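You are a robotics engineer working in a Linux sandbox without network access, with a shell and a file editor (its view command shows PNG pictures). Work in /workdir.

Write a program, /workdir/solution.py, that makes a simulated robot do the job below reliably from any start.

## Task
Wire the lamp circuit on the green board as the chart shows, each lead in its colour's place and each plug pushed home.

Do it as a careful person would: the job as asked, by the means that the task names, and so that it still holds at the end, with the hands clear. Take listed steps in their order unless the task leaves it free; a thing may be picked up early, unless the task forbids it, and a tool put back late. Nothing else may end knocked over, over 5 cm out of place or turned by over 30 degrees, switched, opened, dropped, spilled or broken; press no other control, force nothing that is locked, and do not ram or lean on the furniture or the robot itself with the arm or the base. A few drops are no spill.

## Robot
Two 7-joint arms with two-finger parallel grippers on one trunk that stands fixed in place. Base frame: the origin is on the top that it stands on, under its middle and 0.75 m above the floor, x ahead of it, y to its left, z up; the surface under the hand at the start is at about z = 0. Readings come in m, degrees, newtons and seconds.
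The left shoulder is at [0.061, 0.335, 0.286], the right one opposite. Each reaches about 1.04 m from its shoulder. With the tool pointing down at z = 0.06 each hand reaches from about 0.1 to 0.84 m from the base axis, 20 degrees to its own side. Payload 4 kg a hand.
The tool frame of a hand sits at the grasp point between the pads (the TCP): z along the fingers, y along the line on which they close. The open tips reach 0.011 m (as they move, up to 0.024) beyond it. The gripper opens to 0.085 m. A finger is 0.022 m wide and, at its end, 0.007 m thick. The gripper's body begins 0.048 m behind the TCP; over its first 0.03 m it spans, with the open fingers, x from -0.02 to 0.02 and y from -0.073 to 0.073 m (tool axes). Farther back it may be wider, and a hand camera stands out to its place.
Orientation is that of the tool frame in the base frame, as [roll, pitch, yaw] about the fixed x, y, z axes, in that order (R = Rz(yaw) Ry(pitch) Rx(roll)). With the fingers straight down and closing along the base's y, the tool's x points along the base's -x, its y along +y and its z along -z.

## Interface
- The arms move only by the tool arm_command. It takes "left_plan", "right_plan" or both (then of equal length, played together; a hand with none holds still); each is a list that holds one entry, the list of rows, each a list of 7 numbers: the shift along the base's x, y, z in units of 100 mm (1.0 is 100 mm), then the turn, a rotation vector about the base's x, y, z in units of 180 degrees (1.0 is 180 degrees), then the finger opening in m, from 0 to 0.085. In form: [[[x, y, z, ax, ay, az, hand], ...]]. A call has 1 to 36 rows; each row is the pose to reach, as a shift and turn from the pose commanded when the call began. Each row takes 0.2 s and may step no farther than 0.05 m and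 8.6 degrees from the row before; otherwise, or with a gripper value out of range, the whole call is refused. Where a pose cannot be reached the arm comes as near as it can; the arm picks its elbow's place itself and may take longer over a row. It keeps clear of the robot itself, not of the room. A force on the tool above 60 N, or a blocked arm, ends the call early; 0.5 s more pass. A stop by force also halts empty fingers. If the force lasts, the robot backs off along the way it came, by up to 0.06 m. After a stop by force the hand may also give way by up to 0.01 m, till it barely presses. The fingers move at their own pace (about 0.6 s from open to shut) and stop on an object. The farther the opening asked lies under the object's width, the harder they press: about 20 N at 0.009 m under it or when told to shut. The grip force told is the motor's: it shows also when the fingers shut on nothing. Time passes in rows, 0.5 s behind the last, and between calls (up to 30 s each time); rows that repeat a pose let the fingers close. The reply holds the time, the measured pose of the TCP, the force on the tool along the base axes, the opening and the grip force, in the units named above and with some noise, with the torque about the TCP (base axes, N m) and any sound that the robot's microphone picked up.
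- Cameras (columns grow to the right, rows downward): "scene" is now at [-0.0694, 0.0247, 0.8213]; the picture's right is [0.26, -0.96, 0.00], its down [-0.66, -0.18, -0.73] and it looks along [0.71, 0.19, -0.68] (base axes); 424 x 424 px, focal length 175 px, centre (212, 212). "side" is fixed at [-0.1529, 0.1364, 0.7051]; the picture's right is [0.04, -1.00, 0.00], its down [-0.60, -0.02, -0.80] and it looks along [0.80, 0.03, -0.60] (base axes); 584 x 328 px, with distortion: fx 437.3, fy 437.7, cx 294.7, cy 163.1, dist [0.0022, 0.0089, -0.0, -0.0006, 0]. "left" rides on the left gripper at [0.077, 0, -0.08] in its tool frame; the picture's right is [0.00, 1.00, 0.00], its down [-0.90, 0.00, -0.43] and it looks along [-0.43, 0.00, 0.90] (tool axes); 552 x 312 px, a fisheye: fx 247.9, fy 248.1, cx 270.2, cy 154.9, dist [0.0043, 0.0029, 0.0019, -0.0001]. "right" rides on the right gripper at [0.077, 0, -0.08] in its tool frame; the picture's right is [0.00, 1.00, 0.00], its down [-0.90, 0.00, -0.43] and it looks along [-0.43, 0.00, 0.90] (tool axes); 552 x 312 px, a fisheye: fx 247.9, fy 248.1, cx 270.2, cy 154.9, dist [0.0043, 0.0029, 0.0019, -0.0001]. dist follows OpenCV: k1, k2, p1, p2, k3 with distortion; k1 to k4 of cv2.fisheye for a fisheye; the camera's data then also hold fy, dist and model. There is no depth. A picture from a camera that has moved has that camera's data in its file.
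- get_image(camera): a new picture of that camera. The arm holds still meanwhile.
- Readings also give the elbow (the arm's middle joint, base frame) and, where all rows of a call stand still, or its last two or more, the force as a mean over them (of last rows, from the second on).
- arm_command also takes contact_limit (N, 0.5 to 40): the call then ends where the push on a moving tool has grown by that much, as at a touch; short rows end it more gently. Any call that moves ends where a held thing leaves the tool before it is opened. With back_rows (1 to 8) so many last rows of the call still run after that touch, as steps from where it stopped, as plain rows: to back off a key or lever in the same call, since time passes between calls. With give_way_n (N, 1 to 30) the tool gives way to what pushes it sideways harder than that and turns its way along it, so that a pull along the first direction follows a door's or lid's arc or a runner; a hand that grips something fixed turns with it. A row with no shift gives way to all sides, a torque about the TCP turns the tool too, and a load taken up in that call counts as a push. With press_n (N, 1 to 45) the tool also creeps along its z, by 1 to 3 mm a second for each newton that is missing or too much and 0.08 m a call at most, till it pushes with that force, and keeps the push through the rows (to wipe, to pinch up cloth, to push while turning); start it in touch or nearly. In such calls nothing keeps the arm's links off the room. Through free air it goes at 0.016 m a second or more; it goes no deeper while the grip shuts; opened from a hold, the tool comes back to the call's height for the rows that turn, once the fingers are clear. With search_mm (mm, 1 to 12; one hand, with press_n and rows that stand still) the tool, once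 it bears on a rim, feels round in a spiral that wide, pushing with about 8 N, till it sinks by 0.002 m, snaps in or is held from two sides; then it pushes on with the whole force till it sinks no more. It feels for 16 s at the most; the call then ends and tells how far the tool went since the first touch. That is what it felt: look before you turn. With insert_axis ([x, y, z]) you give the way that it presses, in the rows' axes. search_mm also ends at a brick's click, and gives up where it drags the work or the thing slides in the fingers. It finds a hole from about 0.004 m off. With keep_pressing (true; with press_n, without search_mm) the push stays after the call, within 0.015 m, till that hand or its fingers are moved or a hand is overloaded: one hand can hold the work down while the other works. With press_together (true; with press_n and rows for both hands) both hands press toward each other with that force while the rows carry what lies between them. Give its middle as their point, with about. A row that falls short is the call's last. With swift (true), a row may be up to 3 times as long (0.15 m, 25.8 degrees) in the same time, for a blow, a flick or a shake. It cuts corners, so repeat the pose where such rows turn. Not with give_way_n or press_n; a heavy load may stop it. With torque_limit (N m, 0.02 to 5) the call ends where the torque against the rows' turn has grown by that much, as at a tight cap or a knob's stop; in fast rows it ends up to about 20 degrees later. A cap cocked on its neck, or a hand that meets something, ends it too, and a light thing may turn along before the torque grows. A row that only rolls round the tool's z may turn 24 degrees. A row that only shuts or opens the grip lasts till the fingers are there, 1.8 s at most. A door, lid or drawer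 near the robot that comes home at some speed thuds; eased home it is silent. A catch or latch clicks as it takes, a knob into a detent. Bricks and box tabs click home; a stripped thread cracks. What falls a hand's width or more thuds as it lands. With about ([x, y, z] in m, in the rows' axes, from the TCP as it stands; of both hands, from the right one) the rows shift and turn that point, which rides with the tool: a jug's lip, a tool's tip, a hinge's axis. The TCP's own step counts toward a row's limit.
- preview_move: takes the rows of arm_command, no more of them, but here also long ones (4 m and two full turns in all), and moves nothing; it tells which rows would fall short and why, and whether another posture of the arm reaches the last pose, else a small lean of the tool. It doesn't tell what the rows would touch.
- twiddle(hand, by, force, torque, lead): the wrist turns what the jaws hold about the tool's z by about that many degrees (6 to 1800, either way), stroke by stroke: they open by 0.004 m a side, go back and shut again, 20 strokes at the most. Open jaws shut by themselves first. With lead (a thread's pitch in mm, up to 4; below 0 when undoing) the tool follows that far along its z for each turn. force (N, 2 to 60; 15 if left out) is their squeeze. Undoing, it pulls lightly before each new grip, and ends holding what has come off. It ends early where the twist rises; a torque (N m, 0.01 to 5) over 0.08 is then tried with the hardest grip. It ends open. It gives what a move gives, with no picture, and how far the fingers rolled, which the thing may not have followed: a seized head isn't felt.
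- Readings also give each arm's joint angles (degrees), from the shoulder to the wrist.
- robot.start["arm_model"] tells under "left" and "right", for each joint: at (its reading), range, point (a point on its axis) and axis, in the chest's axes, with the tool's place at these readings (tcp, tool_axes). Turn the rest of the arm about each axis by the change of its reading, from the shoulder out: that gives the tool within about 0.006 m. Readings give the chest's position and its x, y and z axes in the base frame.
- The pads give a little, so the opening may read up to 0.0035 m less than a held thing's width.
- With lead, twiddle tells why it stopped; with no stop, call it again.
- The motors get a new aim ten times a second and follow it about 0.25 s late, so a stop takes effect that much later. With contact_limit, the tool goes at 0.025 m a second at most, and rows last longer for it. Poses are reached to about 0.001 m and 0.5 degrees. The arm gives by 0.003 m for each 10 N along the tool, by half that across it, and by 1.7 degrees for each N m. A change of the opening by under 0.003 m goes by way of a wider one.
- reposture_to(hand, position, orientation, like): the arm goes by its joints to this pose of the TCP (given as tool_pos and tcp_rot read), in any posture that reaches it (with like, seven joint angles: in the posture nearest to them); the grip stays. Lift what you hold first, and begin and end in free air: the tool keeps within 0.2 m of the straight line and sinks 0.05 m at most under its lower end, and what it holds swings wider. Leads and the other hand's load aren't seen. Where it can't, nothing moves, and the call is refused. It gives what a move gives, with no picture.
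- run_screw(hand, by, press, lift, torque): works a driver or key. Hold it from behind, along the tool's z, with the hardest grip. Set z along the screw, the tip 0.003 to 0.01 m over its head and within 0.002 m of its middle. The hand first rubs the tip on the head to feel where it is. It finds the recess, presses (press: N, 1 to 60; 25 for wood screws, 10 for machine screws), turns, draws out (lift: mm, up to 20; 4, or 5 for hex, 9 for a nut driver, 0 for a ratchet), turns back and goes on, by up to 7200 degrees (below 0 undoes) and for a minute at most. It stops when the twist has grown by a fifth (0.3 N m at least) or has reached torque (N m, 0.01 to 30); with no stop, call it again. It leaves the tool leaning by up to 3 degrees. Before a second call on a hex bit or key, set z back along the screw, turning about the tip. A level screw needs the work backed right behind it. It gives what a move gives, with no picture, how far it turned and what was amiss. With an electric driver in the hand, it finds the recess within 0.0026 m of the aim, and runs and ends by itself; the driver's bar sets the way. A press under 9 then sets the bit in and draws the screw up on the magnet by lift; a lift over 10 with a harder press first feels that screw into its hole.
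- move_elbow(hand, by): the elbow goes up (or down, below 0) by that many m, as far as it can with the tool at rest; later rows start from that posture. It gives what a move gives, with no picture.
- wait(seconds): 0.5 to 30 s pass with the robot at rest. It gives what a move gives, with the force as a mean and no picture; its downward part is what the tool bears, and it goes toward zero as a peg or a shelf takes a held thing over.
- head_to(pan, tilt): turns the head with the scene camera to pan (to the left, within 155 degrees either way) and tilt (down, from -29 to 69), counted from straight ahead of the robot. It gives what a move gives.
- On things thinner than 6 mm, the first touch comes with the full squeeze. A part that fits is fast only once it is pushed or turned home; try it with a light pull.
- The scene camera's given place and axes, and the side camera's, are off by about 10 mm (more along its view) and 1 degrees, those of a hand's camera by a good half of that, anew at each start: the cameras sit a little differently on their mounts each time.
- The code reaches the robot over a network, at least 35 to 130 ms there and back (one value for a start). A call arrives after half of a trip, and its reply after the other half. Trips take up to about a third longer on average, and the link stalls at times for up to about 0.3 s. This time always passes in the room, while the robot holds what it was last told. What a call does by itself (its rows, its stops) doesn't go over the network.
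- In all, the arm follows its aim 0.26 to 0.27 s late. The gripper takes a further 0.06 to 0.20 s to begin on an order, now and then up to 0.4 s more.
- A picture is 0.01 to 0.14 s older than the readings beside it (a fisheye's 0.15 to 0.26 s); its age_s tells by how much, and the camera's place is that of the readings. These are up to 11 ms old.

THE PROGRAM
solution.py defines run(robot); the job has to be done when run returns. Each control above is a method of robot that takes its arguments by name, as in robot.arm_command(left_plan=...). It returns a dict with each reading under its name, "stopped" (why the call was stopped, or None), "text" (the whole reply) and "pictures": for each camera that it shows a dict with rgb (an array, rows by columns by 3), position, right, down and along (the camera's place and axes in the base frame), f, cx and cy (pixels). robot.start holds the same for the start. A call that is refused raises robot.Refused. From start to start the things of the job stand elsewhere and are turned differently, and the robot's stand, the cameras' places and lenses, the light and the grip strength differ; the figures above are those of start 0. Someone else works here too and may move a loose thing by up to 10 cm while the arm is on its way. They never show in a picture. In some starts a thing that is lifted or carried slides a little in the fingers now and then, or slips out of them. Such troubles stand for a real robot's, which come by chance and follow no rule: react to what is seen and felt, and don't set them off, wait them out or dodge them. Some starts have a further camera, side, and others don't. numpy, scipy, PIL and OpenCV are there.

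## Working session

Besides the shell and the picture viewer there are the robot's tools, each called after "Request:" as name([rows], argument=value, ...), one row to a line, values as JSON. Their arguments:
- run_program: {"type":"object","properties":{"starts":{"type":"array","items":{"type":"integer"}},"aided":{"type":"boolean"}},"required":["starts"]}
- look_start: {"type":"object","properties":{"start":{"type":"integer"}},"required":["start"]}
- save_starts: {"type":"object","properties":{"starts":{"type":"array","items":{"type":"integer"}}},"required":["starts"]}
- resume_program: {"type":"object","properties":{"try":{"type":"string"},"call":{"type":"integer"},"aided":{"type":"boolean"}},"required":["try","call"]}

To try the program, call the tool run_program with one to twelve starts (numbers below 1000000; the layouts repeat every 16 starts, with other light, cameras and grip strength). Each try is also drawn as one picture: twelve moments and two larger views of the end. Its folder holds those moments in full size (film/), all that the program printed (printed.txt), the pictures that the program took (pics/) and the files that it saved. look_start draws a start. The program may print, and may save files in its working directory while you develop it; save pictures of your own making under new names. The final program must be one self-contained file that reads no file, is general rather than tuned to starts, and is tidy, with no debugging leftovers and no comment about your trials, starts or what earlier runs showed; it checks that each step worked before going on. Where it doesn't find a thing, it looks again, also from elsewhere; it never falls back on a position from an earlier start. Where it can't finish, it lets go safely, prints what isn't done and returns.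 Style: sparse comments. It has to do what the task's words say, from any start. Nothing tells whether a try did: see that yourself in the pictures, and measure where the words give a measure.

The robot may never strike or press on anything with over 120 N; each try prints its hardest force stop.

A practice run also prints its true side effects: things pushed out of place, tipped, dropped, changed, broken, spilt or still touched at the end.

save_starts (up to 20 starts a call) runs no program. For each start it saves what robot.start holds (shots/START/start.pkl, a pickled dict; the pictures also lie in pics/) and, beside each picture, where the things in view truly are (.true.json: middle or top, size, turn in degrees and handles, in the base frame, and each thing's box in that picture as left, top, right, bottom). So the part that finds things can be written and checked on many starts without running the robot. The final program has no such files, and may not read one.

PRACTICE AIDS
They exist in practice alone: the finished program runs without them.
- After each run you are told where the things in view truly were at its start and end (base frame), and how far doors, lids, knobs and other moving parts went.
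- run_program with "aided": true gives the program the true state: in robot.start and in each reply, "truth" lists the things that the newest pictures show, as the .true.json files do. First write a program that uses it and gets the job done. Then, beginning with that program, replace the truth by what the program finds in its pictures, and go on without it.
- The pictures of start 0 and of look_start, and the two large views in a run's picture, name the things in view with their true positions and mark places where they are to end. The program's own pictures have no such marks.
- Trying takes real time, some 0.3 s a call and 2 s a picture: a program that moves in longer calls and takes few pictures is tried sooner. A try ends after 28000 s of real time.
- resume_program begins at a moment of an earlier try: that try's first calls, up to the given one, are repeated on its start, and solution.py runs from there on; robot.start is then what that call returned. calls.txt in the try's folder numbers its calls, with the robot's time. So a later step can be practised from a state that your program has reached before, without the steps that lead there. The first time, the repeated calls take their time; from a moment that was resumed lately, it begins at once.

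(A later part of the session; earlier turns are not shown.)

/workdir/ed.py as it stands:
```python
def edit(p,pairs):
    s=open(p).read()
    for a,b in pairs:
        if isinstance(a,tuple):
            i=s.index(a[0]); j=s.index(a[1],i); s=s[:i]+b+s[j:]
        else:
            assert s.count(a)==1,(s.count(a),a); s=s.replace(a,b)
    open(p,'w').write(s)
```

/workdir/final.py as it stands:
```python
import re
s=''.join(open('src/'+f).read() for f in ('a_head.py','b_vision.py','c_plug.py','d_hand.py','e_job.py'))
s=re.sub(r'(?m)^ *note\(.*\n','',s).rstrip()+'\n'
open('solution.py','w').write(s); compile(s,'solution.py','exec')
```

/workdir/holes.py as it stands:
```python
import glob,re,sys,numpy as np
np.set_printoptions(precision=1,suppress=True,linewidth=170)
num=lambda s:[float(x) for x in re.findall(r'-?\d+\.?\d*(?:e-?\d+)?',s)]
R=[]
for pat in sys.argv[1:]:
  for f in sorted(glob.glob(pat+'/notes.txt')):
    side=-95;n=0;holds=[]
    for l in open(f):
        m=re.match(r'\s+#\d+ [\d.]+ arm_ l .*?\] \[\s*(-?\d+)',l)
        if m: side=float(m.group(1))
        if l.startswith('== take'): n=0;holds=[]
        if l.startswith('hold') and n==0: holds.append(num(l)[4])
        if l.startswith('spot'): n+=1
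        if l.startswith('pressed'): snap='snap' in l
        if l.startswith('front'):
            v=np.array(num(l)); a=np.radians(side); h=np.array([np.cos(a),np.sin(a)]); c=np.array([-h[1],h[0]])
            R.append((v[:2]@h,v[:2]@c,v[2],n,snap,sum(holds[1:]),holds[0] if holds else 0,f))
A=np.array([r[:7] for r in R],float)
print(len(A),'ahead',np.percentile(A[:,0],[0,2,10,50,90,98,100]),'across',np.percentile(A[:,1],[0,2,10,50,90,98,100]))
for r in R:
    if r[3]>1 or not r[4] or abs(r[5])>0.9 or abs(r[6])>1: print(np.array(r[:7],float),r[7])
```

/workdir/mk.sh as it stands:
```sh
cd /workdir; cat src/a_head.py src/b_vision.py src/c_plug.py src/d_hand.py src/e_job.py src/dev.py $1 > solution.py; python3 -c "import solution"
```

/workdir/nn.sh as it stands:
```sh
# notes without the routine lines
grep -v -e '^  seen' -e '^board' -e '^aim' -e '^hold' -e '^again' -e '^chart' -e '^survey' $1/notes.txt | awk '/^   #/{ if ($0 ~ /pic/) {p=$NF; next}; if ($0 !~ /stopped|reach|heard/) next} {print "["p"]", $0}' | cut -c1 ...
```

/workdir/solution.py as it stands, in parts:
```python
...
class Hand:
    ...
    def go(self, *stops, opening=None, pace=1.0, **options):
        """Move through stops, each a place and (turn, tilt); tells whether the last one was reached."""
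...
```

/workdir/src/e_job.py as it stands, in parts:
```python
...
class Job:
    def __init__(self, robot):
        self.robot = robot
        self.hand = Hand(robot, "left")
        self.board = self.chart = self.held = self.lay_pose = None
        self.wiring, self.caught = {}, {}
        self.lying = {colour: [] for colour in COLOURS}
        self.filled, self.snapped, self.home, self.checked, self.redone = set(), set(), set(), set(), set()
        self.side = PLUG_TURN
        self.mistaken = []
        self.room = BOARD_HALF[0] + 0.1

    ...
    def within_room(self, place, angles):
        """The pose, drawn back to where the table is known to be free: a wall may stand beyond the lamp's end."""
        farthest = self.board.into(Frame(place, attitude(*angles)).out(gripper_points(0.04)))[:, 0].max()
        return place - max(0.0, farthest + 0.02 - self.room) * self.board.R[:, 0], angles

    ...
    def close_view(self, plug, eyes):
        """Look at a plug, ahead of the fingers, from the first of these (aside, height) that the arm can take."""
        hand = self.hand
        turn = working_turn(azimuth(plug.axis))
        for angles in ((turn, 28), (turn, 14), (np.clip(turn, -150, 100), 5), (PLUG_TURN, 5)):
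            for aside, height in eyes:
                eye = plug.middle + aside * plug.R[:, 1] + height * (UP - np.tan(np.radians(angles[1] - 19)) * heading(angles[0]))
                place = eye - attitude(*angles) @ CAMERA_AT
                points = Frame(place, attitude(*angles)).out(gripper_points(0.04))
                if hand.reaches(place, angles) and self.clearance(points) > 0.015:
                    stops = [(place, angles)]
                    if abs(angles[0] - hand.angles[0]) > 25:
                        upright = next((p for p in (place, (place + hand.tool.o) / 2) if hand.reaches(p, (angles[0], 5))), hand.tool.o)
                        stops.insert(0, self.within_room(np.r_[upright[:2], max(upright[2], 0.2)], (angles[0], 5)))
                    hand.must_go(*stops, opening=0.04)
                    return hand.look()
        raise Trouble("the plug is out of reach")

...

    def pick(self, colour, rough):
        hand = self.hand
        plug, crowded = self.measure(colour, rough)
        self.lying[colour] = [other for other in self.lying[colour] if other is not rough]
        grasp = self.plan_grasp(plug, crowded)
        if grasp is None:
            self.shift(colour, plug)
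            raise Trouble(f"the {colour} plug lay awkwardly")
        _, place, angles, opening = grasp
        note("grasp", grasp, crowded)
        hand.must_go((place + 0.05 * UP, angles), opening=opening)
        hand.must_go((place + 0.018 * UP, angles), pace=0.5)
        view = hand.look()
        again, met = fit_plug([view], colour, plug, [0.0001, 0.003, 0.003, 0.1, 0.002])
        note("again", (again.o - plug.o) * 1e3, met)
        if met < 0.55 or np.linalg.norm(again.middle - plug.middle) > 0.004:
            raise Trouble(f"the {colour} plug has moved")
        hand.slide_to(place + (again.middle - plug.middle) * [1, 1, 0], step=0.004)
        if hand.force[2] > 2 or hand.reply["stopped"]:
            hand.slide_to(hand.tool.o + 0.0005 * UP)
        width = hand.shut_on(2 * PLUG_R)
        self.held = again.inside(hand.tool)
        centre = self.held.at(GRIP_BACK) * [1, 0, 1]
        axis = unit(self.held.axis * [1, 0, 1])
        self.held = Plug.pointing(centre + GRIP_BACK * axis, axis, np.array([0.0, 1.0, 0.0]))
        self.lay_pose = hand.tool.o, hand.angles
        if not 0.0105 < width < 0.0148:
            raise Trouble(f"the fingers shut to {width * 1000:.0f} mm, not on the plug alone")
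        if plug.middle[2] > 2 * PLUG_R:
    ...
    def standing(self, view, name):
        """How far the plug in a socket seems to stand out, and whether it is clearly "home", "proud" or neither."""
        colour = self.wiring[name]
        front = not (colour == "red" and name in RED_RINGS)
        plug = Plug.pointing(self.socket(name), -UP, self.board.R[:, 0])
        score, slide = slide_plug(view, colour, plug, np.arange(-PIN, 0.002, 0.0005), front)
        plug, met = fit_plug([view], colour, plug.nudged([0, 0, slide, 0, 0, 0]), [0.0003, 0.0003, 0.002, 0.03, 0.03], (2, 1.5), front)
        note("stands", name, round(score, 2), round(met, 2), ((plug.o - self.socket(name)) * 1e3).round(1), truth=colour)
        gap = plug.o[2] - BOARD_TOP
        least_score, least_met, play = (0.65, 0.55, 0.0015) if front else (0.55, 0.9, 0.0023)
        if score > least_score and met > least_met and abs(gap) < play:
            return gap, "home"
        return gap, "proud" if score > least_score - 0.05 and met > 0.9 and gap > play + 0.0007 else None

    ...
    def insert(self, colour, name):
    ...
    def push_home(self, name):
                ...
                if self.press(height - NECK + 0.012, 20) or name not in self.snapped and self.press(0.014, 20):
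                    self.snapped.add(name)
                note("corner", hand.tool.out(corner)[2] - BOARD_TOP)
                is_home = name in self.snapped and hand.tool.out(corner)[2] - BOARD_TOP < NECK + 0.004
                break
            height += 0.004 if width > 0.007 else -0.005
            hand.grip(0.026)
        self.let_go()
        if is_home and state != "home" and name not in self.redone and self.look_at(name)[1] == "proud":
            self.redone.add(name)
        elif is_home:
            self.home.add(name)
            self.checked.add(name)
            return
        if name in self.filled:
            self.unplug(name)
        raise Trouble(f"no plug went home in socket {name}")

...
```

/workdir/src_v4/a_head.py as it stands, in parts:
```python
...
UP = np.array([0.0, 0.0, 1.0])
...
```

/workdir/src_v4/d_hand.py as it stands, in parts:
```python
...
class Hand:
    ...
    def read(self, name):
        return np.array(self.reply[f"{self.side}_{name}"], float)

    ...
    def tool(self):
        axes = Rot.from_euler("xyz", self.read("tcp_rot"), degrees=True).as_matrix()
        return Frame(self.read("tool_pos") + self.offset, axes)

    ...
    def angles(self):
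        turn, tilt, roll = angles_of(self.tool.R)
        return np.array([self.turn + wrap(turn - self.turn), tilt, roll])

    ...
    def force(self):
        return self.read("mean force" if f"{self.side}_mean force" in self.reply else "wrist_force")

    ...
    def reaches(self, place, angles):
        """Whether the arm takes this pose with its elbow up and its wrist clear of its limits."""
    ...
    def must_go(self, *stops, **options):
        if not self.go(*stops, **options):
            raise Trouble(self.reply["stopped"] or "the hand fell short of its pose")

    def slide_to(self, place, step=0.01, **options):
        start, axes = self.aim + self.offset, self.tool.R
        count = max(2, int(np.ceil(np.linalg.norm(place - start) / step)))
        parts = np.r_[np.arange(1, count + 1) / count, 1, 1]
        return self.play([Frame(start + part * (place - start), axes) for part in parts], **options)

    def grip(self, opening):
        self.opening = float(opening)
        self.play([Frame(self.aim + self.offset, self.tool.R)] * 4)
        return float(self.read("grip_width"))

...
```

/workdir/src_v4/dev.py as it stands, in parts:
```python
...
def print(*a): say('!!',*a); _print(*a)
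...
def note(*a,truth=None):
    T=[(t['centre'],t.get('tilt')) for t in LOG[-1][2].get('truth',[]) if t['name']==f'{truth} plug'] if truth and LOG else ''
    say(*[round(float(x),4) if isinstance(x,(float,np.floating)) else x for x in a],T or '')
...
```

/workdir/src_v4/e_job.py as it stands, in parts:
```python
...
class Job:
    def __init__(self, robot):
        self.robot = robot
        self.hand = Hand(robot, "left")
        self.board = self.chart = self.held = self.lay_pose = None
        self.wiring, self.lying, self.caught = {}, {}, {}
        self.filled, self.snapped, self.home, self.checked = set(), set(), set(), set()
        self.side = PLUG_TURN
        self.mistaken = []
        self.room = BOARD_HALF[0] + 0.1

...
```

View /workdir/v.png

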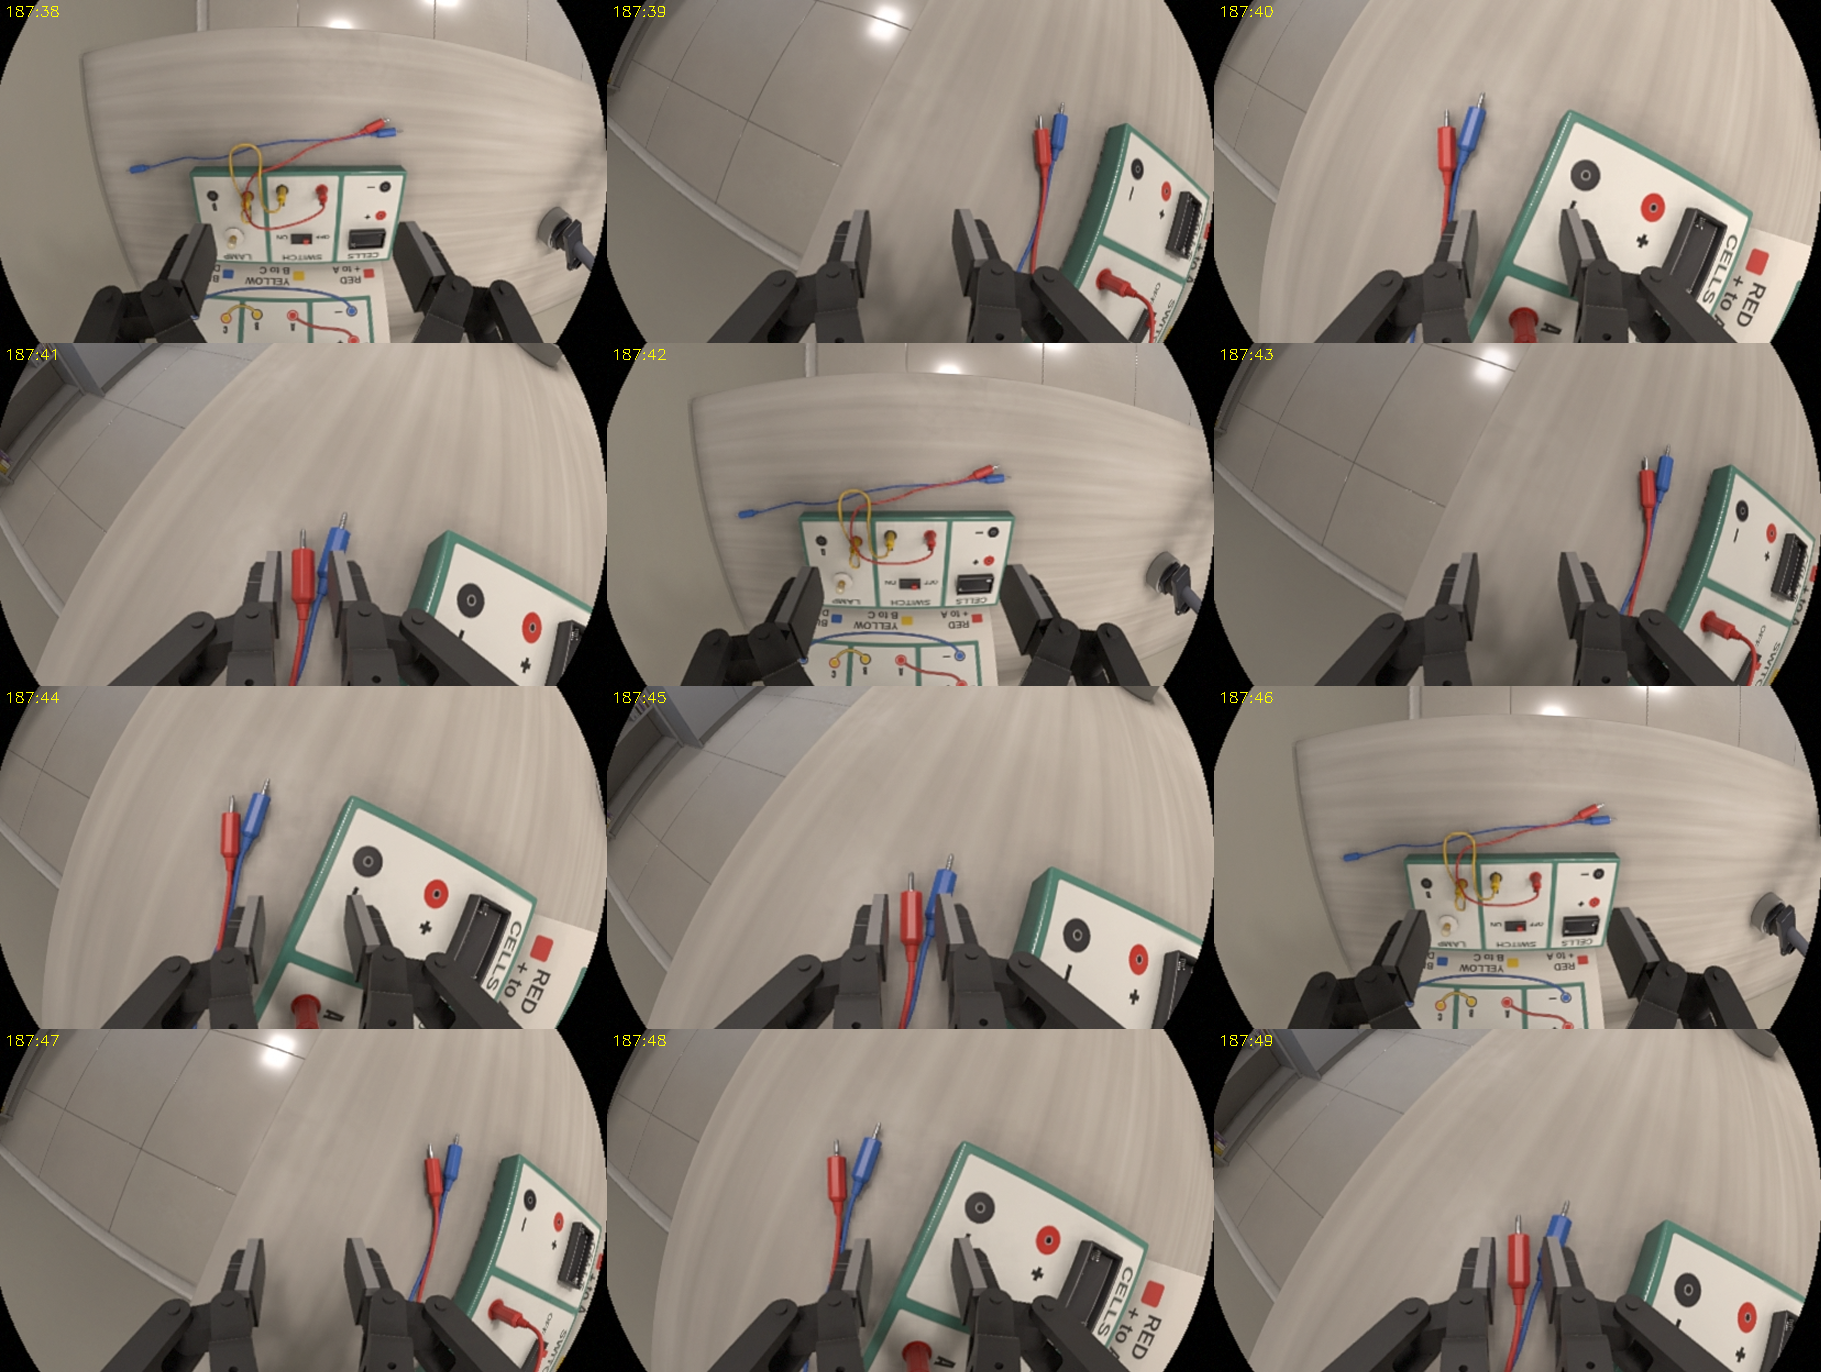

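```bash
cd /workdir && for s in 178 207; do sh nn.sh runs/036_start$s 150 | grep -e '== ' -e spot -e front -e survey | tr '\n' ' ' | sed 's/\[[0-9]*\] ==/\n&/g' | cut -c1-700; echo; grep survey runs/036_start$s/notes.txt | cut -c1-330; done; python3 holes.py 'runs/036*' | tail -30
```

```text
[6] == take yellow [-0.285 -0.232 -0.026] to B  [13] spot -0.5 0.0  [13] front [-0.15    0.3122  0.7096]  
[15] == take yellow [ 0.197 -0.189 -0.026] to C  [22] spot -0.5 0.0  [23] spot -1.8 -0.8  [24] spot -1.8 0.8  [25] spot -3.1 0.0  [26] spot 0.8 -0.8  [26] front [ 0.3135 -1.0495  1.0387]  
[28] == take red [ 0.097 -0.261 -0.026] to A  [35] spot -0.5 0.0  [35] front [0.1439 0.727  0.735 ]  
[37] == take red [-0.343 -0.186 -0.026] to +  [44] spot -0.5 0.0  [45] spot -1.8 -0.8  [46] spot -1.8 0.8  [47] spot -3.1 0.0  [48] spot 0.8 -0.8  [48] front [-0.439   0.6427  0.6314]  
[50] == take blue [-0.271 -0.14  -0.026] to -  [57] spot -0.5 0.0  [58] spot -1.8 -0.8  [59] spot -1.8 0.8  [60] spot -3.1 0.0  [61] spot 0.8 -0.8  [62] spot 0.8 0.8  [63] spot 2.1 0.0  [64] spot -5.7 0.0  [65] spot -4.4 -0.8  [66] spot -4.4 0.8  [67] spot 4.7 0.0  [68] spot -0.5 -1.5  [68] front [-1.6046  1.4846  1.3769]  
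[70] == take blue [ 0.192 -0.166 -0.026] to D  [77] spot -0.5 0.0  [77] front [-0.303   0.048   1.0309]  

survey [0.5419 0.4707 0.032 ] 41.0765 [-0.0076 -0.0022  0.0048  0.001   0.0054  0.0011] [(array([ 0.07, -0.16,  0.  ]), np.float64(0.91)), (array([0.09, 0.07, 0.  ]), np.float64(0.9)), (array([-0.04,  0.05,  0.  ]), np.float64(0.85)), (array([-0.06,  0.  ,  0.  ]), np.float64(0.96))] 

[5] == take yellow [-0.145 -0.221 -0.026] to B  [12] spot -0.5 0.0  [12] front [0.436  0.9647 0.3224]  
[14] == take yellow [ 0.281 -0.171 -0.026] to C  [21] spot -0.5 0.0  [21] front [-0.2097  0.5948  0.8492]  
[23] == take red [ 0.152 -0.153 -0.026] to A  [30] spot -0.5 0.0  [30] front [0.5289 0.8    0.3443]  
[32] == take red [-0.284 -0.202 -0.026] to +  [39] spot -0.5 0.0  [39] front [-0.0705  0.9989  0.5161]  
[41] == take blue [-0.25  -0.068 -0.026] to -  [49] spot -0.5 0.0  [49] front [-0.2849  0.1954  1.2101]  
[51] == take blue [ 0.165 -0.154 -0.026] to D  [58] spot -0.5 0.0  [59] spot -1.8 -0.8  [60] spot -1.8 0.8  [61] spot -3.1 0.0  [62] spot 0.8 -0.8  [63] spot 0.8 0.8  [64] spot 2.1 0.0  [65] spot -5.7 0.0  [66] spot -4.4 -0.8  [67] spot -4.4 0.8  [68] spot 4.7 0.0  [69] spot -0.5 -1.5  [69] front [-1.3741  0.6405  0.968 ]  

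survey [0.4867 0.4442 0.032 ] 41.0012 [-0.0041  0.0006 -0.0114 -0.003   0.0054  0.0022] [(array([-0.12,  0.01,  0.  ]), np.float64(0.95)), (array([ 0.1 , -0.11,  0.  ]), np.float64(0.89)), (array([ 0.06, -0.02,  0.  ]), np.float64(0.85)), (array([-0.03,  0.07,  0.  ]), np.float64(0.96))] 
72 ahead [-3.1 -2.7 -2.1 -1.  -0.1  0.3  1.1] across [-1.7 -1.  -0.5  0.1  0.5  1.   1.6]
[ 1.1 -0.2  1.   5.   1.  -0.3  0.1] runs/036_start178/notes.txt
[-0.6 -0.5  0.6  5.   1.   0.1  0.7] runs/036_start178/notes.txt
[-1.3 -1.7  1.4 12.   1.  -0.6 -0.1] runs/036_start178/notes.txt
[-2.1  0.5  0.1  4.   1.   1.4  0.2] runs/036_start179/notes.txt
[-2.4  0.   1.1  3.   1.  -0.7  0.1] runs/036_start180/notes.txt
[-1.4 -0.1  0.8  1.   1.   2.1 -0.4] runs/036_start180/notes.txt
[-0.2  1.6  1.   1.   1.  -1.3 -0.2] runs/036_start182/notes.txt
[-1.3  0.7  1.2  1.   1.  -1.3  0.1] runs/036_start184/notes.txt
[-2.2 -0.   0.8  4.   1.  -0.4 -0. ] runs/036_start185/notes.txt
[-3.1  0.4  0.1  3.   1.   0.2 -0. ] runs/036_start186/notes.txt
[-2.5 -0.4  0.2  2.   1.   0.2  0.2] runs/036_start186/notes.txt
[-2.5 -0.1  0.5  2.   1.   0.2  0. ] runs/036_start187/notes.txt
[-2.6  0.4  0.1  2.   1.   0.1  0.3] runs/036_start187/notes.txt
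[-1.4 -0.3  0.1  2.   1.   0.3 -0.1] runs/036_start187/notes.txt
[-2.9 -0.5  1.3  2.   1.  -0.9 -0. ] runs/036_start187/notes.txt
[-0.9 -0.7  1.3  1.   1.  -1.6  0.3] runs/036_start188/notes.txt
[-1.1 -0.5  2.   2.   1.  -4.8  0.5] runs/036_start191/notes.txt
[ 0.1  0.5  1.4  1.   1.  -1.2  0.4] runs/036_start194/notes.txt
[-0.2 -0.3  1.2  1.   1.  -1.3  0.2] runs/036_start207/notes.txt
[-0.9 -1.2  1.  12.   1.  -0.6  0.2] runs/036_start207/notes.txt
```

```bash
cd /workdir && python3 - <<'E'
from ed import edit
edit('src/e_job.py',[
(('                        upright = next(','                    hand.must_go(*stops, opening=0.04)'),'''                        raised = [np.r_[p[:2], max(p[2], 0.2)] for p in (place, (place + hand.tool.o) / 2, hand.tool.o)]
                        upright = next((p for p in raised if hand.reaches(p, (angles[0], 5))), raised[-1])
                        stops.insert(0, self.within_room(upright, (angles[0], 5)))
'''),
('score > least_score - 0.05 and met > 0.9 and gap','score > least_score - 0.05 and met > least_met and gap'),
('''        hand.slide_to(place + (again.middle - plug.middle) * [1, 1, 0], step=0.004)
        if hand.force[2] > 2 or hand.reply["stopped"]:
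            hand.slide_to(hand.tool.o + 0.0005 * UP)
''','''        self.straddle(place + (again.middle - plug.middle) * [1, 1, 0], opening)
'''),
('''    def pick(self, colour, rough):
''','''    def straddle(self, place, opening):
        """Lower the open fingers round a plug; a finger that lands on a neighbour wipes it aside."""
        hand = self.hand
        hand.slide_to(place, step=0.004)
        if hand.force[2] > 2 and hand.tool.o[2] > place[2] + 0.002:
            note("wipe", hand.force, hand.tool.o - place)
            hand.grip(opening + 0.018)
            hand.slide_to(place + 0.012 * UP)
            hand.grip(opening)
            hand.slide_to(place, step=0.004)
        if hand.force[2] > 2 or hand.reply["stopped"]:
            hand.slide_to(hand.tool.o + 0.0005 * UP)

    def pick(self, colour, rough):
'''),
])
E
grep -B1 -A1 'elbow 0.0[89]' runs/036_start186/notes.txt runs/036_start188/notes.txt | cut -c1-200; grep -n 'pic left 38' runs/036_start187/notes.txt
grep -h -A1 '^again' runs/0{16,22,31,36}_*/notes.txt | grep '#' | sed 's/.*F \[\([^]]*\)\].*/\1/' | awk -F, '$3>1.5{printf "%s ", $3} END{print "of", NR}'
python3 mkres.py runs/036_start187 38 'job.hand.opening=0.085' && sh mk.sh src/expr.py
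```

```text
runs/036_start186/notes.txt-   #21 79.0 arm_ l  [0.5057, 0.2234, 0.0807] [-135   28    0] F [0.15, 0.21, 0.04] w 0.0396 0.1 q [-14  52 -26  83  -2  67 130] e 0.5478  
runs/036_start186/notes.txt:elbow 0.0992 0.1042 
runs/036_start186/notes.txt-   #22 pic left 8
--
runs/036_start186/notes.txt-   #23 81.7 arm_ l  [0.5154, 0.1607, 0.0738] [-131   50    0] F [0.3, -0.1, 0.15] w 0.0294 0.1 q [-14  67 -29  68 -12  81 130] e 0.4525  
runs/036_start186/notes.txt:elbow 0.094 0.1023 
runs/036_start186/notes.txt-   #24 83.0 move l  [0.5153, 0.1607, 0.074] [-131   50    0] F [1.4, 0.2, -1.0] w 0.0294 0.1 q [ -8  64 -16  68 -23  84 138] e 0.4713  {'left hand out of reach, approached 
runs/036_start186/notes.txt-   #25 84.8 arm_ l  [0.5155, 0.1597, 0.0428] [-131   50    0] F [0.11, 0.01, -0.19] w 0.0294 0.1 q [ -8  67 -15  68 -23  81 140] e 0.4526  
runs/036_start186/notes.txt:elbow 0.0982 0.1019 
runs/036_start186/notes.txt-   #26 pic left 9
--
runs/036_start186/notes.txt-   #62 149.8 arm_ l  [0.8101, 0.4691, 0.0748] [-7 50  0] F [0.05, 0.21, 0.11] w 0.0295 0.0 q [ -15   56    6   86 -114   24  129] e 0.5196  
runs/036_start186/notes.txt:elbow 0.0972 0.096 
runs/036_start186/notes.txt-   #63 151.6 arm_ l  [0.8105, 0.4693, 0.0422] [-7 50  0] F [0.13, 0.04, -0.07] w 0.0295 0.0 q [ -14   60    8   86 -120   27  134] e 0.4964  
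runs/036_start186/notes.txt:elbow 0.0967 0.0947 
runs/036_start186/notes.txt-   #64 pic left 20
--
runs/036_start186/notes.txt-   #126 270.3 arm_ l  [0.4986, 0.0785, 0.0743] [-83  50   0] F [0.22, 0.26, 0.05] w 0.0296 0.1 q [-30  62 -50 113 -30  13 115] e 0.49  
runs/036_start186/notes.txt:elbow 0.0852 0.105 
runs/036_start186/notes.txt-   #127 272.7 move l  [0.4984, 0.078, 0.0739] [-83  50   0] F [-0.8, 0.2, 0.1] w 0.0296 0.1 q [-14  50 -23 114 -74  33 151] e 0.5564  
runs/036_start186/notes.txt-   #128 274.5 arm_ l  [0.498, 0.078, 0.0429] [-83  50  -1] F [-0.21, 0.34, -0.22] w 0.0296 0.1 q [-14  55 -24 113 -76  31 156] e 0.5285  
runs/036_start186/notes.txt:elbow 0.098 0.1045 
runs/036_start186/notes.txt-   #129 275.9 move l  [0.4978, 0.0783, 0.0426] [-83  50  -1] F [0.2, -0.3, -0.4] w 0.0296 0.1 q [ -2  52  -6 113 -84  45 160] e 0.5431  {'left hand out of reach, approached
--
runs/036_start186/notes.txt-   #156 327.4 arm_ l  [0.472, 0.1926, 0.0756] [-130   45    0] F [-0.08, -0.17, -0.04] w 0.03 0.1 q [-14  57 -19  83 -18  73 139] e 0.5196  
runs/036_start186/notes.txt:elbow 0.0978 0.1026 
runs/036_start186/notes.txt-   #157 329.2 arm_ l  [0.4719, 0.1929, 0.0441] [-130   45    0] F [0.14, -0.11, 0.23] w 0.03 0.1 q [-14  60 -19  83 -18  70 140] e 0.4986  
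runs/036_start186/notes.txt:elbow 0.0967 0.1022 
runs/036_start186/notes.txt-   #158 pic left 48
--
runs/036_start188/notes.txt-   #110 261.3 arm_ l  [0.4907, 0.0687, 0.0752] [-73  50   0] F [0.02, -0.04, 0.2] w 0.0304 0.0 q [-31  64 -56 121   5  -4  72] e 0.4802  
runs/036_start188/notes.txt:elbow 0.0934 0.1161 
runs/036_start188/notes.txt-   #111 265.1 move l  [0.4906, 0.068, 0.0744] [-73  50   0] F [-0.3, -0.7, -0.1] w 0.0304 0.1 q [-19  52 -35 122  76 -21  -5] e 0.5457  
281:   #127 pic left 38
 7.3  6.46  9.08  1.84  2.36  2.87  8.57  7.7  6.32  1.52 of 295
call 127
```

Request:
resume_program(try="036_start187", call=127)

```text
start 187: the program ran to its end; ended at 579 s after 145 calls; force stops 0; side effects: none; picture: runs/037_start187/film.png
truly, at the start (base frame, m): red lead middle [0.741, 0.348, 0.003]; red plug middle [0.579, 0.212, 0.006], turned 143.0 degrees; red plug middle [0.895, 0.491, 0.006], turned -66.0 degrees; yellow lead middle [0.683, 0.291, 0.003]; yellow plug middle [0.554, 0.124, 0.006], turned -90.0 degrees; yellow plug middle [0.81, 0.46, 0.006], turned -99.0 degrees; blue lead middle [0.646, 0.391, 0.003]; blue plug middle [0.519, 0.221, 0.006], turned -122.0 degrees; blue plug middle [0.772, 0.562, 0.006], turned -59.0 degrees; wiring chart middle [0.399, 0.598, 0.133], turned 45.0 degrees; circuit board middle [0.512, 0.42, 0.033], turned 46.0 degrees
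truly, at the end (base frame, m): red lead middle [0.531, 0.362, 0.072]; red plug middle [0.426, 0.315, 0.045], turned 130.0 degrees; red plug middle [0.531, 0.353, 0.045], turned -5.0 degrees; yellow lead middle [0.612, 0.421, 0.049]; yellow plug middle [0.573, 0.396, 0.045], turned -95.0 degrees; yellow plug middle [0.603, 0.441, 0.045], turned 119.0 degrees; blue lead middle [0.524, 0.412, 0.106]; blue plug middle [0.464, 0.279, 0.045], turned -49.0 degrees; blue plug middle [0.643, 0.481, 0.045], turned 106.0 degrees; slide switch middle [0.484, 0.431, 0.044], slid to 0.0 (shut 0.0, open 0.014); circuit board middle [0.512, 0.42, 0.033], turned 46.0 degrees; wiring chart middle [0.399, 0.598, 0.133], turned 45.0 degrees
truly, parts that move: slide switch slides from 0 (shut) to 14 (open) mm: 0 at the start, 0 to 0 on the way, 0 at the end
Trying again: the fingers shut to 0 mm, not on the plug alone.
Trying again: the fingers shut to 0 mm, not on the plug alone.
All six plugs are home.
```

```bash
cd /workdir && sh nn.sh runs/037_start187 150 | grep -v -e elbow -e 'across.*0.0 \[False False False False' | head -24; grep -A7 '^wipe' runs/037_start187/notes.txt | cut -c1-150 | head -40; python3 - <<'E'
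import glob,re
for d in sorted(glob.glob('runs/031_*')+glob.glob('runs/036_*')):
    N=open(d+'/notes.txt').read().split('\n'); prev=None
    for i,l in enumerate(N):
        if l.startswith('elbow'):
            g=[float(x) for x in l.split()[1:]]
            if g[0]<0.096 and g[1]-g[0]>0.006 or g[0]<0.092: print(d[5:],'prev',prev[0],re.sub(r'F .* q','q',prev[1])[8:110],'\n      now',g,re.sub(r'F .* q','q',N[i-1])[8:110])
            prev=(g,N[i-1])
E
```

```text
[1] == take red [-0.119 -0.155 -0.026] to + 
[3] measured 1.0 0.88 [0.5415 0.2274 0.0076] 0.0795 
[3] grasp (np.float64(0.3256592637109495), array([0.5473, 0.2457, 0.0279]), (-107.7346531214037, 50.0), 0.023) True 
[4] wipe [0.99 2.39 7.46] [0.0014 0.0005 0.0048] 
[4] !! Trying again: the fingers shut to 0 mm, not on the plug alone.
[5] == take red [-0.118 -0.157 -0.026] to + 
[7] measured 0.99 0.99 [0.5437 0.2267 0.0077] 1.6579 
[7] grasp (np.float64(0.8936884823554281), array([0.5497, 0.2448, 0.0279]), (-108.19921805405038, 50.0), 0.023) True 
[8] wipe [1.08 2.45 8.94] [0.0021 0.0006 0.0046] 
[8] !! Trying again: the fingers shut to 0 mm, not on the plug alone.
[9] == take red [-0.116 -0.159 -0.026] to + 
[11] measured 1.0 0.92 [0.5458 0.2258 0.0077] 0.2354 
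[11] grasp (np.float64(1.075335158254454), array([0.5518, 0.244 , 0.0279]), (-108.03507393091465, 50.0), 0.023) True 
[12] wipe [0.86 2.34 5.81] [0.0024 0.0011 0.0041] 
[16] spot -0.5 0.0 
[16]    #67 433.4 arm_ l {'contact_limit': 3.5} [0.4255, 0.2937, 0.0762] [-95 -40   0] F [-0.4, 0.0, -0.4] w 0.0128 19.9 q [ 43  43  13 112  34  51  3
[16] poke [ 0.2  -0.49 -1.7 ] [-0.4  0.  -0.4] 
[16] poke [-0.22 -0.19 -3.2 ] [-0.35  0.18  2.04] 
[16]    #69 439.1 arm_ l {'contact_limit': 15} [0.4248, 0.294, 0.0621] [-95 -41   0] F [-1.7, -0.53, 16.34] w 0.0128 19.9 q [ 43  45  14 112  35  50  
[16] pressed [-1.7  -0.53 16.34] snap 
[16] front [-0.3754  0.7579 -1.5304] 
[17] close look 
[17] stands + 0.78 1.0 [-0.2  0.   1.2] 
[18] == take blue [ 0.287 -0.084 -0.026] to D 
wipe [0.99 2.39 7.46] [0.0014 0.0005 0.0048] 
   #12 322.0 arm_ l  [0.5486, 0.2466, 0.0322] [-107   50    0] F [-0.05, -0.08, 0.51] w 0.041 0.1 q [-25  66 -21  76 -25  70 134] e 0.4569  
   #13 323.3 arm_ l  [0.5476, 0.244, 0.0381] [-108   50    0] F [0.16, 0.11, 0.25] w 0.041 0.2 q [-25  66 -21  76 -25  70 134] e 0.4611  
   #14 324.9 arm_ l  [0.5476, 0.244, 0.038] [-108   50    0] F [0.13, 0.13, -0.01] w 0.0227 0.1 q [-25  66 -21  76 -25  70 134] e 0.4611  
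   #15 326.5 arm_ l  [0.5488, 0.2467, 0.0326] [-108   50    0] F [0.99, 1.89, 10.3] w 0.0227 0.4 q [-25  66 -21  75 -25  70 134] e 0.4529  
   #16 327.9 arm_ l  [0.5486, 0.2471, 0.0331] [-108   50    0] F [-0.08, 0.93, 1.59] w 0.0227 0.1 q [-25  66 -21  76 -25  69 134] e 0.4596  
   #17 329.5 arm_ l  [0.549, 0.2465, 0.0331] [-108   50    0] F [-0.13, 0.46, 1.03] w 0.0122 0.6 q [-25  66 -21  76 -25  69 134] e 0.4562  
   #18 335.7 arm_ l  [0.5491, 0.2461, 0.0365] [-108   50    0] F [-1.17, 0.14, 6.26] w 0.0 10.2 q [-25  66 -21  76 -25  70 134] e 0.4561  
--
wipe [1.08 2.45 8.94] [0.0021 0.0006 0.0046] 
   #32 364.8 arm_ l  [0.5512, 0.246, 0.0319] [-108   50    0] F [0.15, 0.08, 0.29] w 0.0414 0.1 q [-26  67 -24  75 -22  69 132] e 0.4502  
   #33 366.2 arm_ l  [0.5493, 0.2441, 0.0383] [-108   50    0] F [-0.23, -0.18, 0.03] w 0.0414 0.1 q [-26  66 -24  76 -22  69 132] e 0.4575  
   #34 367.8 arm_ l  [0.5493, 0.2443, 0.0384] [-108   50    0] F [0.13, 0.17, -0.18] w 0.0232 0.1 q [-26  66 -24  75 -22  69 132] e 0.4562  
   #35 369.4 arm_ l  [0.5511, 0.2458, 0.0328] [-108   50    0] F [0.43, 2.72, 9.72] w 0.0235 1.0 q [-26  67 -24  75 -21  69 132] e 0.4515  
   #36 370.8 arm_ l  [0.5511, 0.245, 0.0334] [-108   50    0] F [0.19, 0.15, 1.19] w 0.0231 0.1 q [-26  67 -24  75 -21  69 132] e 0.4515  
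   #37 372.4 arm_ l  [0.551, 0.245, 0.0335] [-108   50    0] F [0.0, 0.34, 0.98] w 0.011 0.4 q [-26  67 -24  75 -21  69 132] e 0.4515  
   #38 378.5 arm_ l  [0.5509, 0.2452, 0.0364] [-109   50    0] F [-1.04, 0.32, 6.45] w 0.0 9.8 q [-26  67 -24  75 -21  70 132] e 0.4529  
--
wipe [0.86 2.34 5.81] [0.0024 0.0011 0.0041] 
   #52 407.2 arm_ l  [0.5534, 0.2459, 0.0317] [-108   50    0] F [0.33, 0.22, 1.11] w 0.0408 0.0 q [-27  68 -26  74 -19  69 131] e 0.4467  
   #53 408.6 arm_ l  [0.5511, 0.2445, 0.0382] [-108   50    0] F [0.03, -0.42, 0.27] w 0.0408 0.0 q [-27  67 -26  75 -20  69 130] e 0.4551  
   #54 410.2 arm_ l  [0.5511, 0.2445, 0.0381] [-108   50    0] F [-0.02, -0.08, -0.34] w 0.0227 0.0 q [-27  67 -26  75 -20  69 130] e 0.4551  
   #55 411.7 arm_ l  [0.5506, 0.2443, 0.0271] [-108   50    0] F [-0.17, -0.07, -0.12] w 0.0227 0.0 q [-27  68 -26  75 -19  68 131] e 0.4421  
   #56 413.5 arm_ l  [0.5507, 0.2443, 0.0273] [-108   50    0] F [0.14, -0.08, 0.02] w 0.0128 2.5 q [-27  68 -26  75 -19  68 131] e 0.4421  
   #57 415.1 arm_ l  [0.5507, 0.2443, 0.0273] [-108   50    0] F [-0.08, -0.13, -0.01] w 0.0128 19.8 q [-27  68 -26  75 -19  68 131] e 0.4421  
   #58 416.9 arm_ l  [0.5538, 0.2537, 0.0573] [-108   50    0] F [0.09, 0.26, -0.21] w 0.0128 19.5 q [-28  66 -27  74 -19  71 129] e 0.4652  
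031_start169 prev [0.1217, 0.1174] 35.9 arm_ l  [0.7791, 0.5424, 0.078] [-10  28   0] q [-13  58  21  64 -49  44  63] e 0.5045   
      now [0.0895, 0.1192] 38.9 arm_ l  [0.8093, 0.4867, 0.0734] [-7 50  0] q [-44  68 -47  84 -63 -11 111] e 0.4503  
031_start170 prev [0.1016, 0.1028] 250.4 arm_ l  [0.4468, 0.1109, 0.0784] [-85  28   0] q [-10  39 -30 118 -25  20  96] e 0.6123   
      now [0.0844, 0.1028] 253.2 arm_ l  [0.5002, 0.0788, 0.0754] [-83  50   0] q [-30  62 -51 112 -27  15 112] e 0.4891  
031_start172 prev [0.1139, 0.1147] 251.2 arm_ l  [0.4289, 0.0855, 0.081] [-70  28   0] q [ -8  37 -36 126  -8   5  60] e 0.6242   
      now [0.0938, 0.1147] 254.0 arm_ l  [0.4902, 0.0672, 0.0755] [-72  50   0] q [-30  63 -55 123   5  -7  70] e 0.4804  
036_start186 prev [0.0992, 0.1042] 9.0 arm_ l  [0.5057, 0.2234, 0.0807] [-135   28    0] q [-14  52 -26  83  -2  67 130] e 0.5478   
      now [0.094, 0.1023] 1.7 arm_ l  [0.5154, 0.1607, 0.0738] [-131   50    0] q [-14  67 -29  68 -12  81 130] e 0.4525  
036_start186 prev [0.1035, 0.1051] 267.6 arm_ l  [0.4471, 0.1119, 0.0796] [-85  28   0] q [ -9  39 -28 117 -28  21  98] e 0.6179   
      now [0.0852, 0.105] 270.3 arm_ l  [0.4986, 0.0785, 0.0743] [-83  50   0] q [-30  62 -50 113 -30  13 115] e 0.49  
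036_start188 prev [0.114, 0.1161] 258.6 arm_ l  [0.4327, 0.0922, 0.0786] [-75  28   0] q [-11  39 -38 124  -4   8  62] e 0.6135   
      now [0.0934, 0.1161] 261.3 arm_ l  [0.4907, 0.0687, 0.0752] [-73  50   0] q [-31  64 -56 121   5  -4  72] e 0.4802  
```

```bash
cd /workdir && python3 - <<'E'
from ed import edit
edit('src/e_job.py',[
(('    def straddle(self','    def pick(self'),''),
('''        self.straddle(place + (again.middle - plug.middle) * [1, 1, 0], opening)
''','''        hand.slide_to(place + (again.middle - plug.middle) * [1, 1, 0], step=0.004)
        if hand.force[2] > 2 or hand.reply["stopped"]:
            hand.slide_to(hand.tool.o + 0.0005 * UP)
'''),
('''        hand.must_go((place + 0.05 * UP, angles), opening=opening)
        hand.must_go((place + 0.018''','''        hand.go(((hand.tool.o + place + 0.05 * UP) / 2, (hand.angles[:2] + angles) / 2), opening=opening)
        hand.must_go((place + 0.05 * UP, angles))
        hand.must_go((place + 0.018'''),
('name not in self.redone and','self.redone.count(name) < 2 and'),
('self.redone.add(name)','self.redone.append(name)'),
('''self.home, self.checked, self.redone = set(), set(), set(), set(), set()
''','''self.home, self.checked = set(), set(), set(), set()
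'''),
('''        self.mistaken = []
        self.room''','''        self.mistaken, self.redone = [], []
        self.room'''),
])
E
python3 final.py && awk 'length>125{print FILENAME":"FNR": "length}' solution.py | wc -l; wc -l solution.py; python3 - <<'E'
import ast,collections
src=open('/workdir/solution.py').read(); t=ast.parse(src)
names=collections.Counter(n.id for n in ast.walk(t) if isinstance(n,ast.Name) and isinstance(n.ctx,ast.Load))
attrs=collections.Counter(n.attr for n in ast.walk(t) if isinstance(n,ast.Attribute) and isinstance(n.ctx,ast.Load))
for n in t.body:
    if isinstance(n,ast.Assign):
        for x in ast.walk(n):
            if isinstance(x,ast.Name) and isinstance(x.ctx,ast.Store) and not names[x.id]: print('unused const',x.id)
for n in ast.walk(t):
    if isinstance(n,ast.FunctionDef):
        if not names[n.name] and not attrs[n.name] and not n.name.startswith('__'): print('unused def',n.name)
        st={x.id for x in ast.walk(n) if isinstance(x,ast.Name) and isinstance(x.ctx,ast.Store)}|{a.arg for a in n.args.args}
        ld={x.id for x in ast.walk(n) if isinstance(x,ast.Name) and isinstance(x.ctx,ast.Load)}
        if st-ld-{'_','self'}: print(n.name,'unused',st-ld-{'_','self'})
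    if isinstance(n,ast.Attribute) and isinstance(n.ctx,ast.Store) and not attrs[n.attr]: print('unused attr',n.attr)
E
awk 'length>125{print FNR": "$0}' solution.py
```

```text
15
1316 solution.py
unused const CHART_HEIGHT
unused def run
520:         return self.shoulder + along * unit(span) + np.sqrt(UPPER_ARM ** 2 - along ** 2) * unit(UP - span * span[2] / length ** 2)
673:             gaps.append(box_distance(self.chart.into(points), [-CHART_HALF, -0.175, -CHART_DEPTH], [CHART_HALF, 0.14, 0]) - 0.01)
734:         tour = [((0, -0.1, 0.26), 90, 5), ((0.1, -0.1, 0.19), 0, 8), ((0, -0.13, 0.15), -90, 5), ((0.03, -0.15, 0.12), -150, -8)]
759:         for x, z, tilt in ((0, 0.25, -24), (-0.08, 0.22, -30), (0.08, 0.22, -30), (-0.16, 0.27, -22), (0.16, 0.27, -22), (0, 0.3, -12)):
811:                 plugs = self.loose_plugs(view, colour, board.out([0, -0.12, 0]), 0.5, 0.32) if self.open_sockets(colour) else []
833:                     cost = abs(lean - 50) / 10 + abs(skew) / 8 + (opening < 0.03) * (-0.3 if crowded else 0.3) + abs(aside) * 150
869:                 eye = plug.middle + aside * plug.R[:, 1] + height * (UP - np.tan(np.radians(angles[1] - 19)) * heading(angles[0]))
903:         beside = np.array([plug.at(back) + side * aside * plug.R[:, 1] - 0.0045 * UP for back in np.arange(0.012, 0.034, 0.003)
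945:         for middle in self.board.out([(x, y, PLUG_R - BOARD_TOP) for x in np.linspace(-0.24, 0.18, 8) for y in (-0.15, -0.2)]):
1004:         plug, met = fit_plug([view], colour, plug.nudged([0, 0, slide, 0, 0, 0]), [0.0001, 0.001, 0.004, 0.03, 0.002], (3, 2, 1.5))
1019:                         (np.r_[place[:2], 0.11], (angles[0], min(angles[1], 15))), (place + 0.04 * UP, angles), contact_limit=8)
1035:             if all(self.hand.reaches(home + z * UP + b * heading(turn), (turn, tilt)) for z, b in ((0, 0), (0.07, 0), (0.09, 0.06))):
1057:         stops = [(here + 0.03 * UP, hand.angles), self.within_room(lifted, (turn, 5)), (nearly, (angles[0], -10)), (place, angles)]
1075:         self.board = board if np.linalg.norm(off) > 0.002 else Frame(self.board.o + (off @ across) * across * [1, 1, 0], self.board.R)
1164:         plug, met = fit_plug([view], colour, plug.nudged([0, 0, slide, 0, 0, 0]), [0.0003, 0.0003, 0.002, 0.03, 0.03], (2, 1.5), front)
```

```bash
cd /workdir && awk 'length>120{print FNR": "$0}' solution.py
```

```text
233:     frames = [Frame.level(*near.o[:2], BOARD_TOP + lift, near.yaw + turn) for turn in range(-45, 46, 3) for lift in lifts]
520:         return self.shoulder + along * unit(span) + np.sqrt(UPPER_ARM ** 2 - along ** 2) * unit(UP - span * span[2] / length ** 2)
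570:         path = np.array([np.r_[self.aim + self.offset, self.angles]] + [np.r_[p, angles, 0.0][:6] for p, angles in stops])
673:             gaps.append(box_distance(self.chart.into(points), [-CHART_HALF, -0.175, -CHART_DEPTH], [CHART_HALF, 0.14, 0]) - 0.01)
709:         sights = [spot_board(View(pictures[name]), lifts=(-0.015, 0.015)) for name in ("left", "right") if name in pictures]
734:         tour = [((0, -0.1, 0.26), 90, 5), ((0.1, -0.1, 0.19), 0, 8), ((0, -0.13, 0.15), -90, 5), ((0.03, -0.15, 0.12), -150, -8)]
759:         for x, z, tilt in ((0, 0.25, -24), (-0.08, 0.22, -30), (0.08, 0.22, -30), (-0.16, 0.27, -22), (0.16, 0.27, -22), (0, 0.3, -12)):
811:                 plugs = self.loose_plugs(view, colour, board.out([0, -0.12, 0]), 0.5, 0.32) if self.open_sockets(colour) else []
828:         """The best grasp from which the plug can be set upright: cost, place, angles, opening; None if there is none."""
833:                     cost = abs(lean - 50) / 10 + abs(skew) / 8 + (opening < 0.03) * (-0.3 if crowded else 0.3) + abs(aside) * 150
869:                 eye = plug.middle + aside * plug.R[:, 1] + height * (UP - np.tan(np.radians(angles[1] - 19)) * heading(angles[0]))
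903:         beside = np.array([plug.at(back) + side * aside * plug.R[:, 1] - 0.0045 * UP for back in np.arange(0.012, 0.034, 0.003)
905:         crowded = any((second.sample(second.share(other), beside) > 0.5).sum() > 1 for other in COLOURS if other != colour)
945:         for middle in self.board.out([(x, y, PLUG_R - BOARD_TOP) for x in np.linspace(-0.24, 0.18, 8) for y in (-0.15, -0.2)]):
1004:         plug, met = fit_plug([view], colour, plug.nudged([0, 0, slide, 0, 0, 0]), [0.0001, 0.001, 0.004, 0.03, 0.002], (3, 2, 1.5))
1018:                 hand.go((here, hand.angles), (np.r_[(here + place)[:2] / 2, 0.12], ((hand.angles[0] + angles[0]) / 2, 0)),
1019:                         (np.r_[place[:2], 0.11], (angles[0], min(angles[1], 15))), (place + 0.04 * UP, angles), contact_limit=8)
1035:             if all(self.hand.reaches(home + z * UP + b * heading(turn), (turn, tilt)) for z, b in ((0, 0), (0.07, 0), (0.09, 0.06))):
1057:         stops = [(here + 0.03 * UP, hand.angles), self.within_room(lifted, (turn, 5)), (nearly, (angles[0], -10)), (place, angles)]
1075:         self.board = board if np.linalg.norm(off) > 0.002 else Frame(self.board.o + (off @ across) * across * [1, 1, 0], self.board.R)
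1089:         flanks = self.held.carried_by(self.hand.tool).out([[(0, aside, ahead) for ahead in np.linspace(-0.004, 0.016, 21)]
1164:         plug, met = fit_plug([view], colour, plug.nudged([0, 0, slide, 0, 0, 0]), [0.0003, 0.0003, 0.002, 0.03, 0.03], (2, 1.5), front)
1284:         order = sorted(COLOURS, key=lambda colour: np.linalg.norm(np.subtract(*(SOCKETS[name] for name in ends[colour]))))
```

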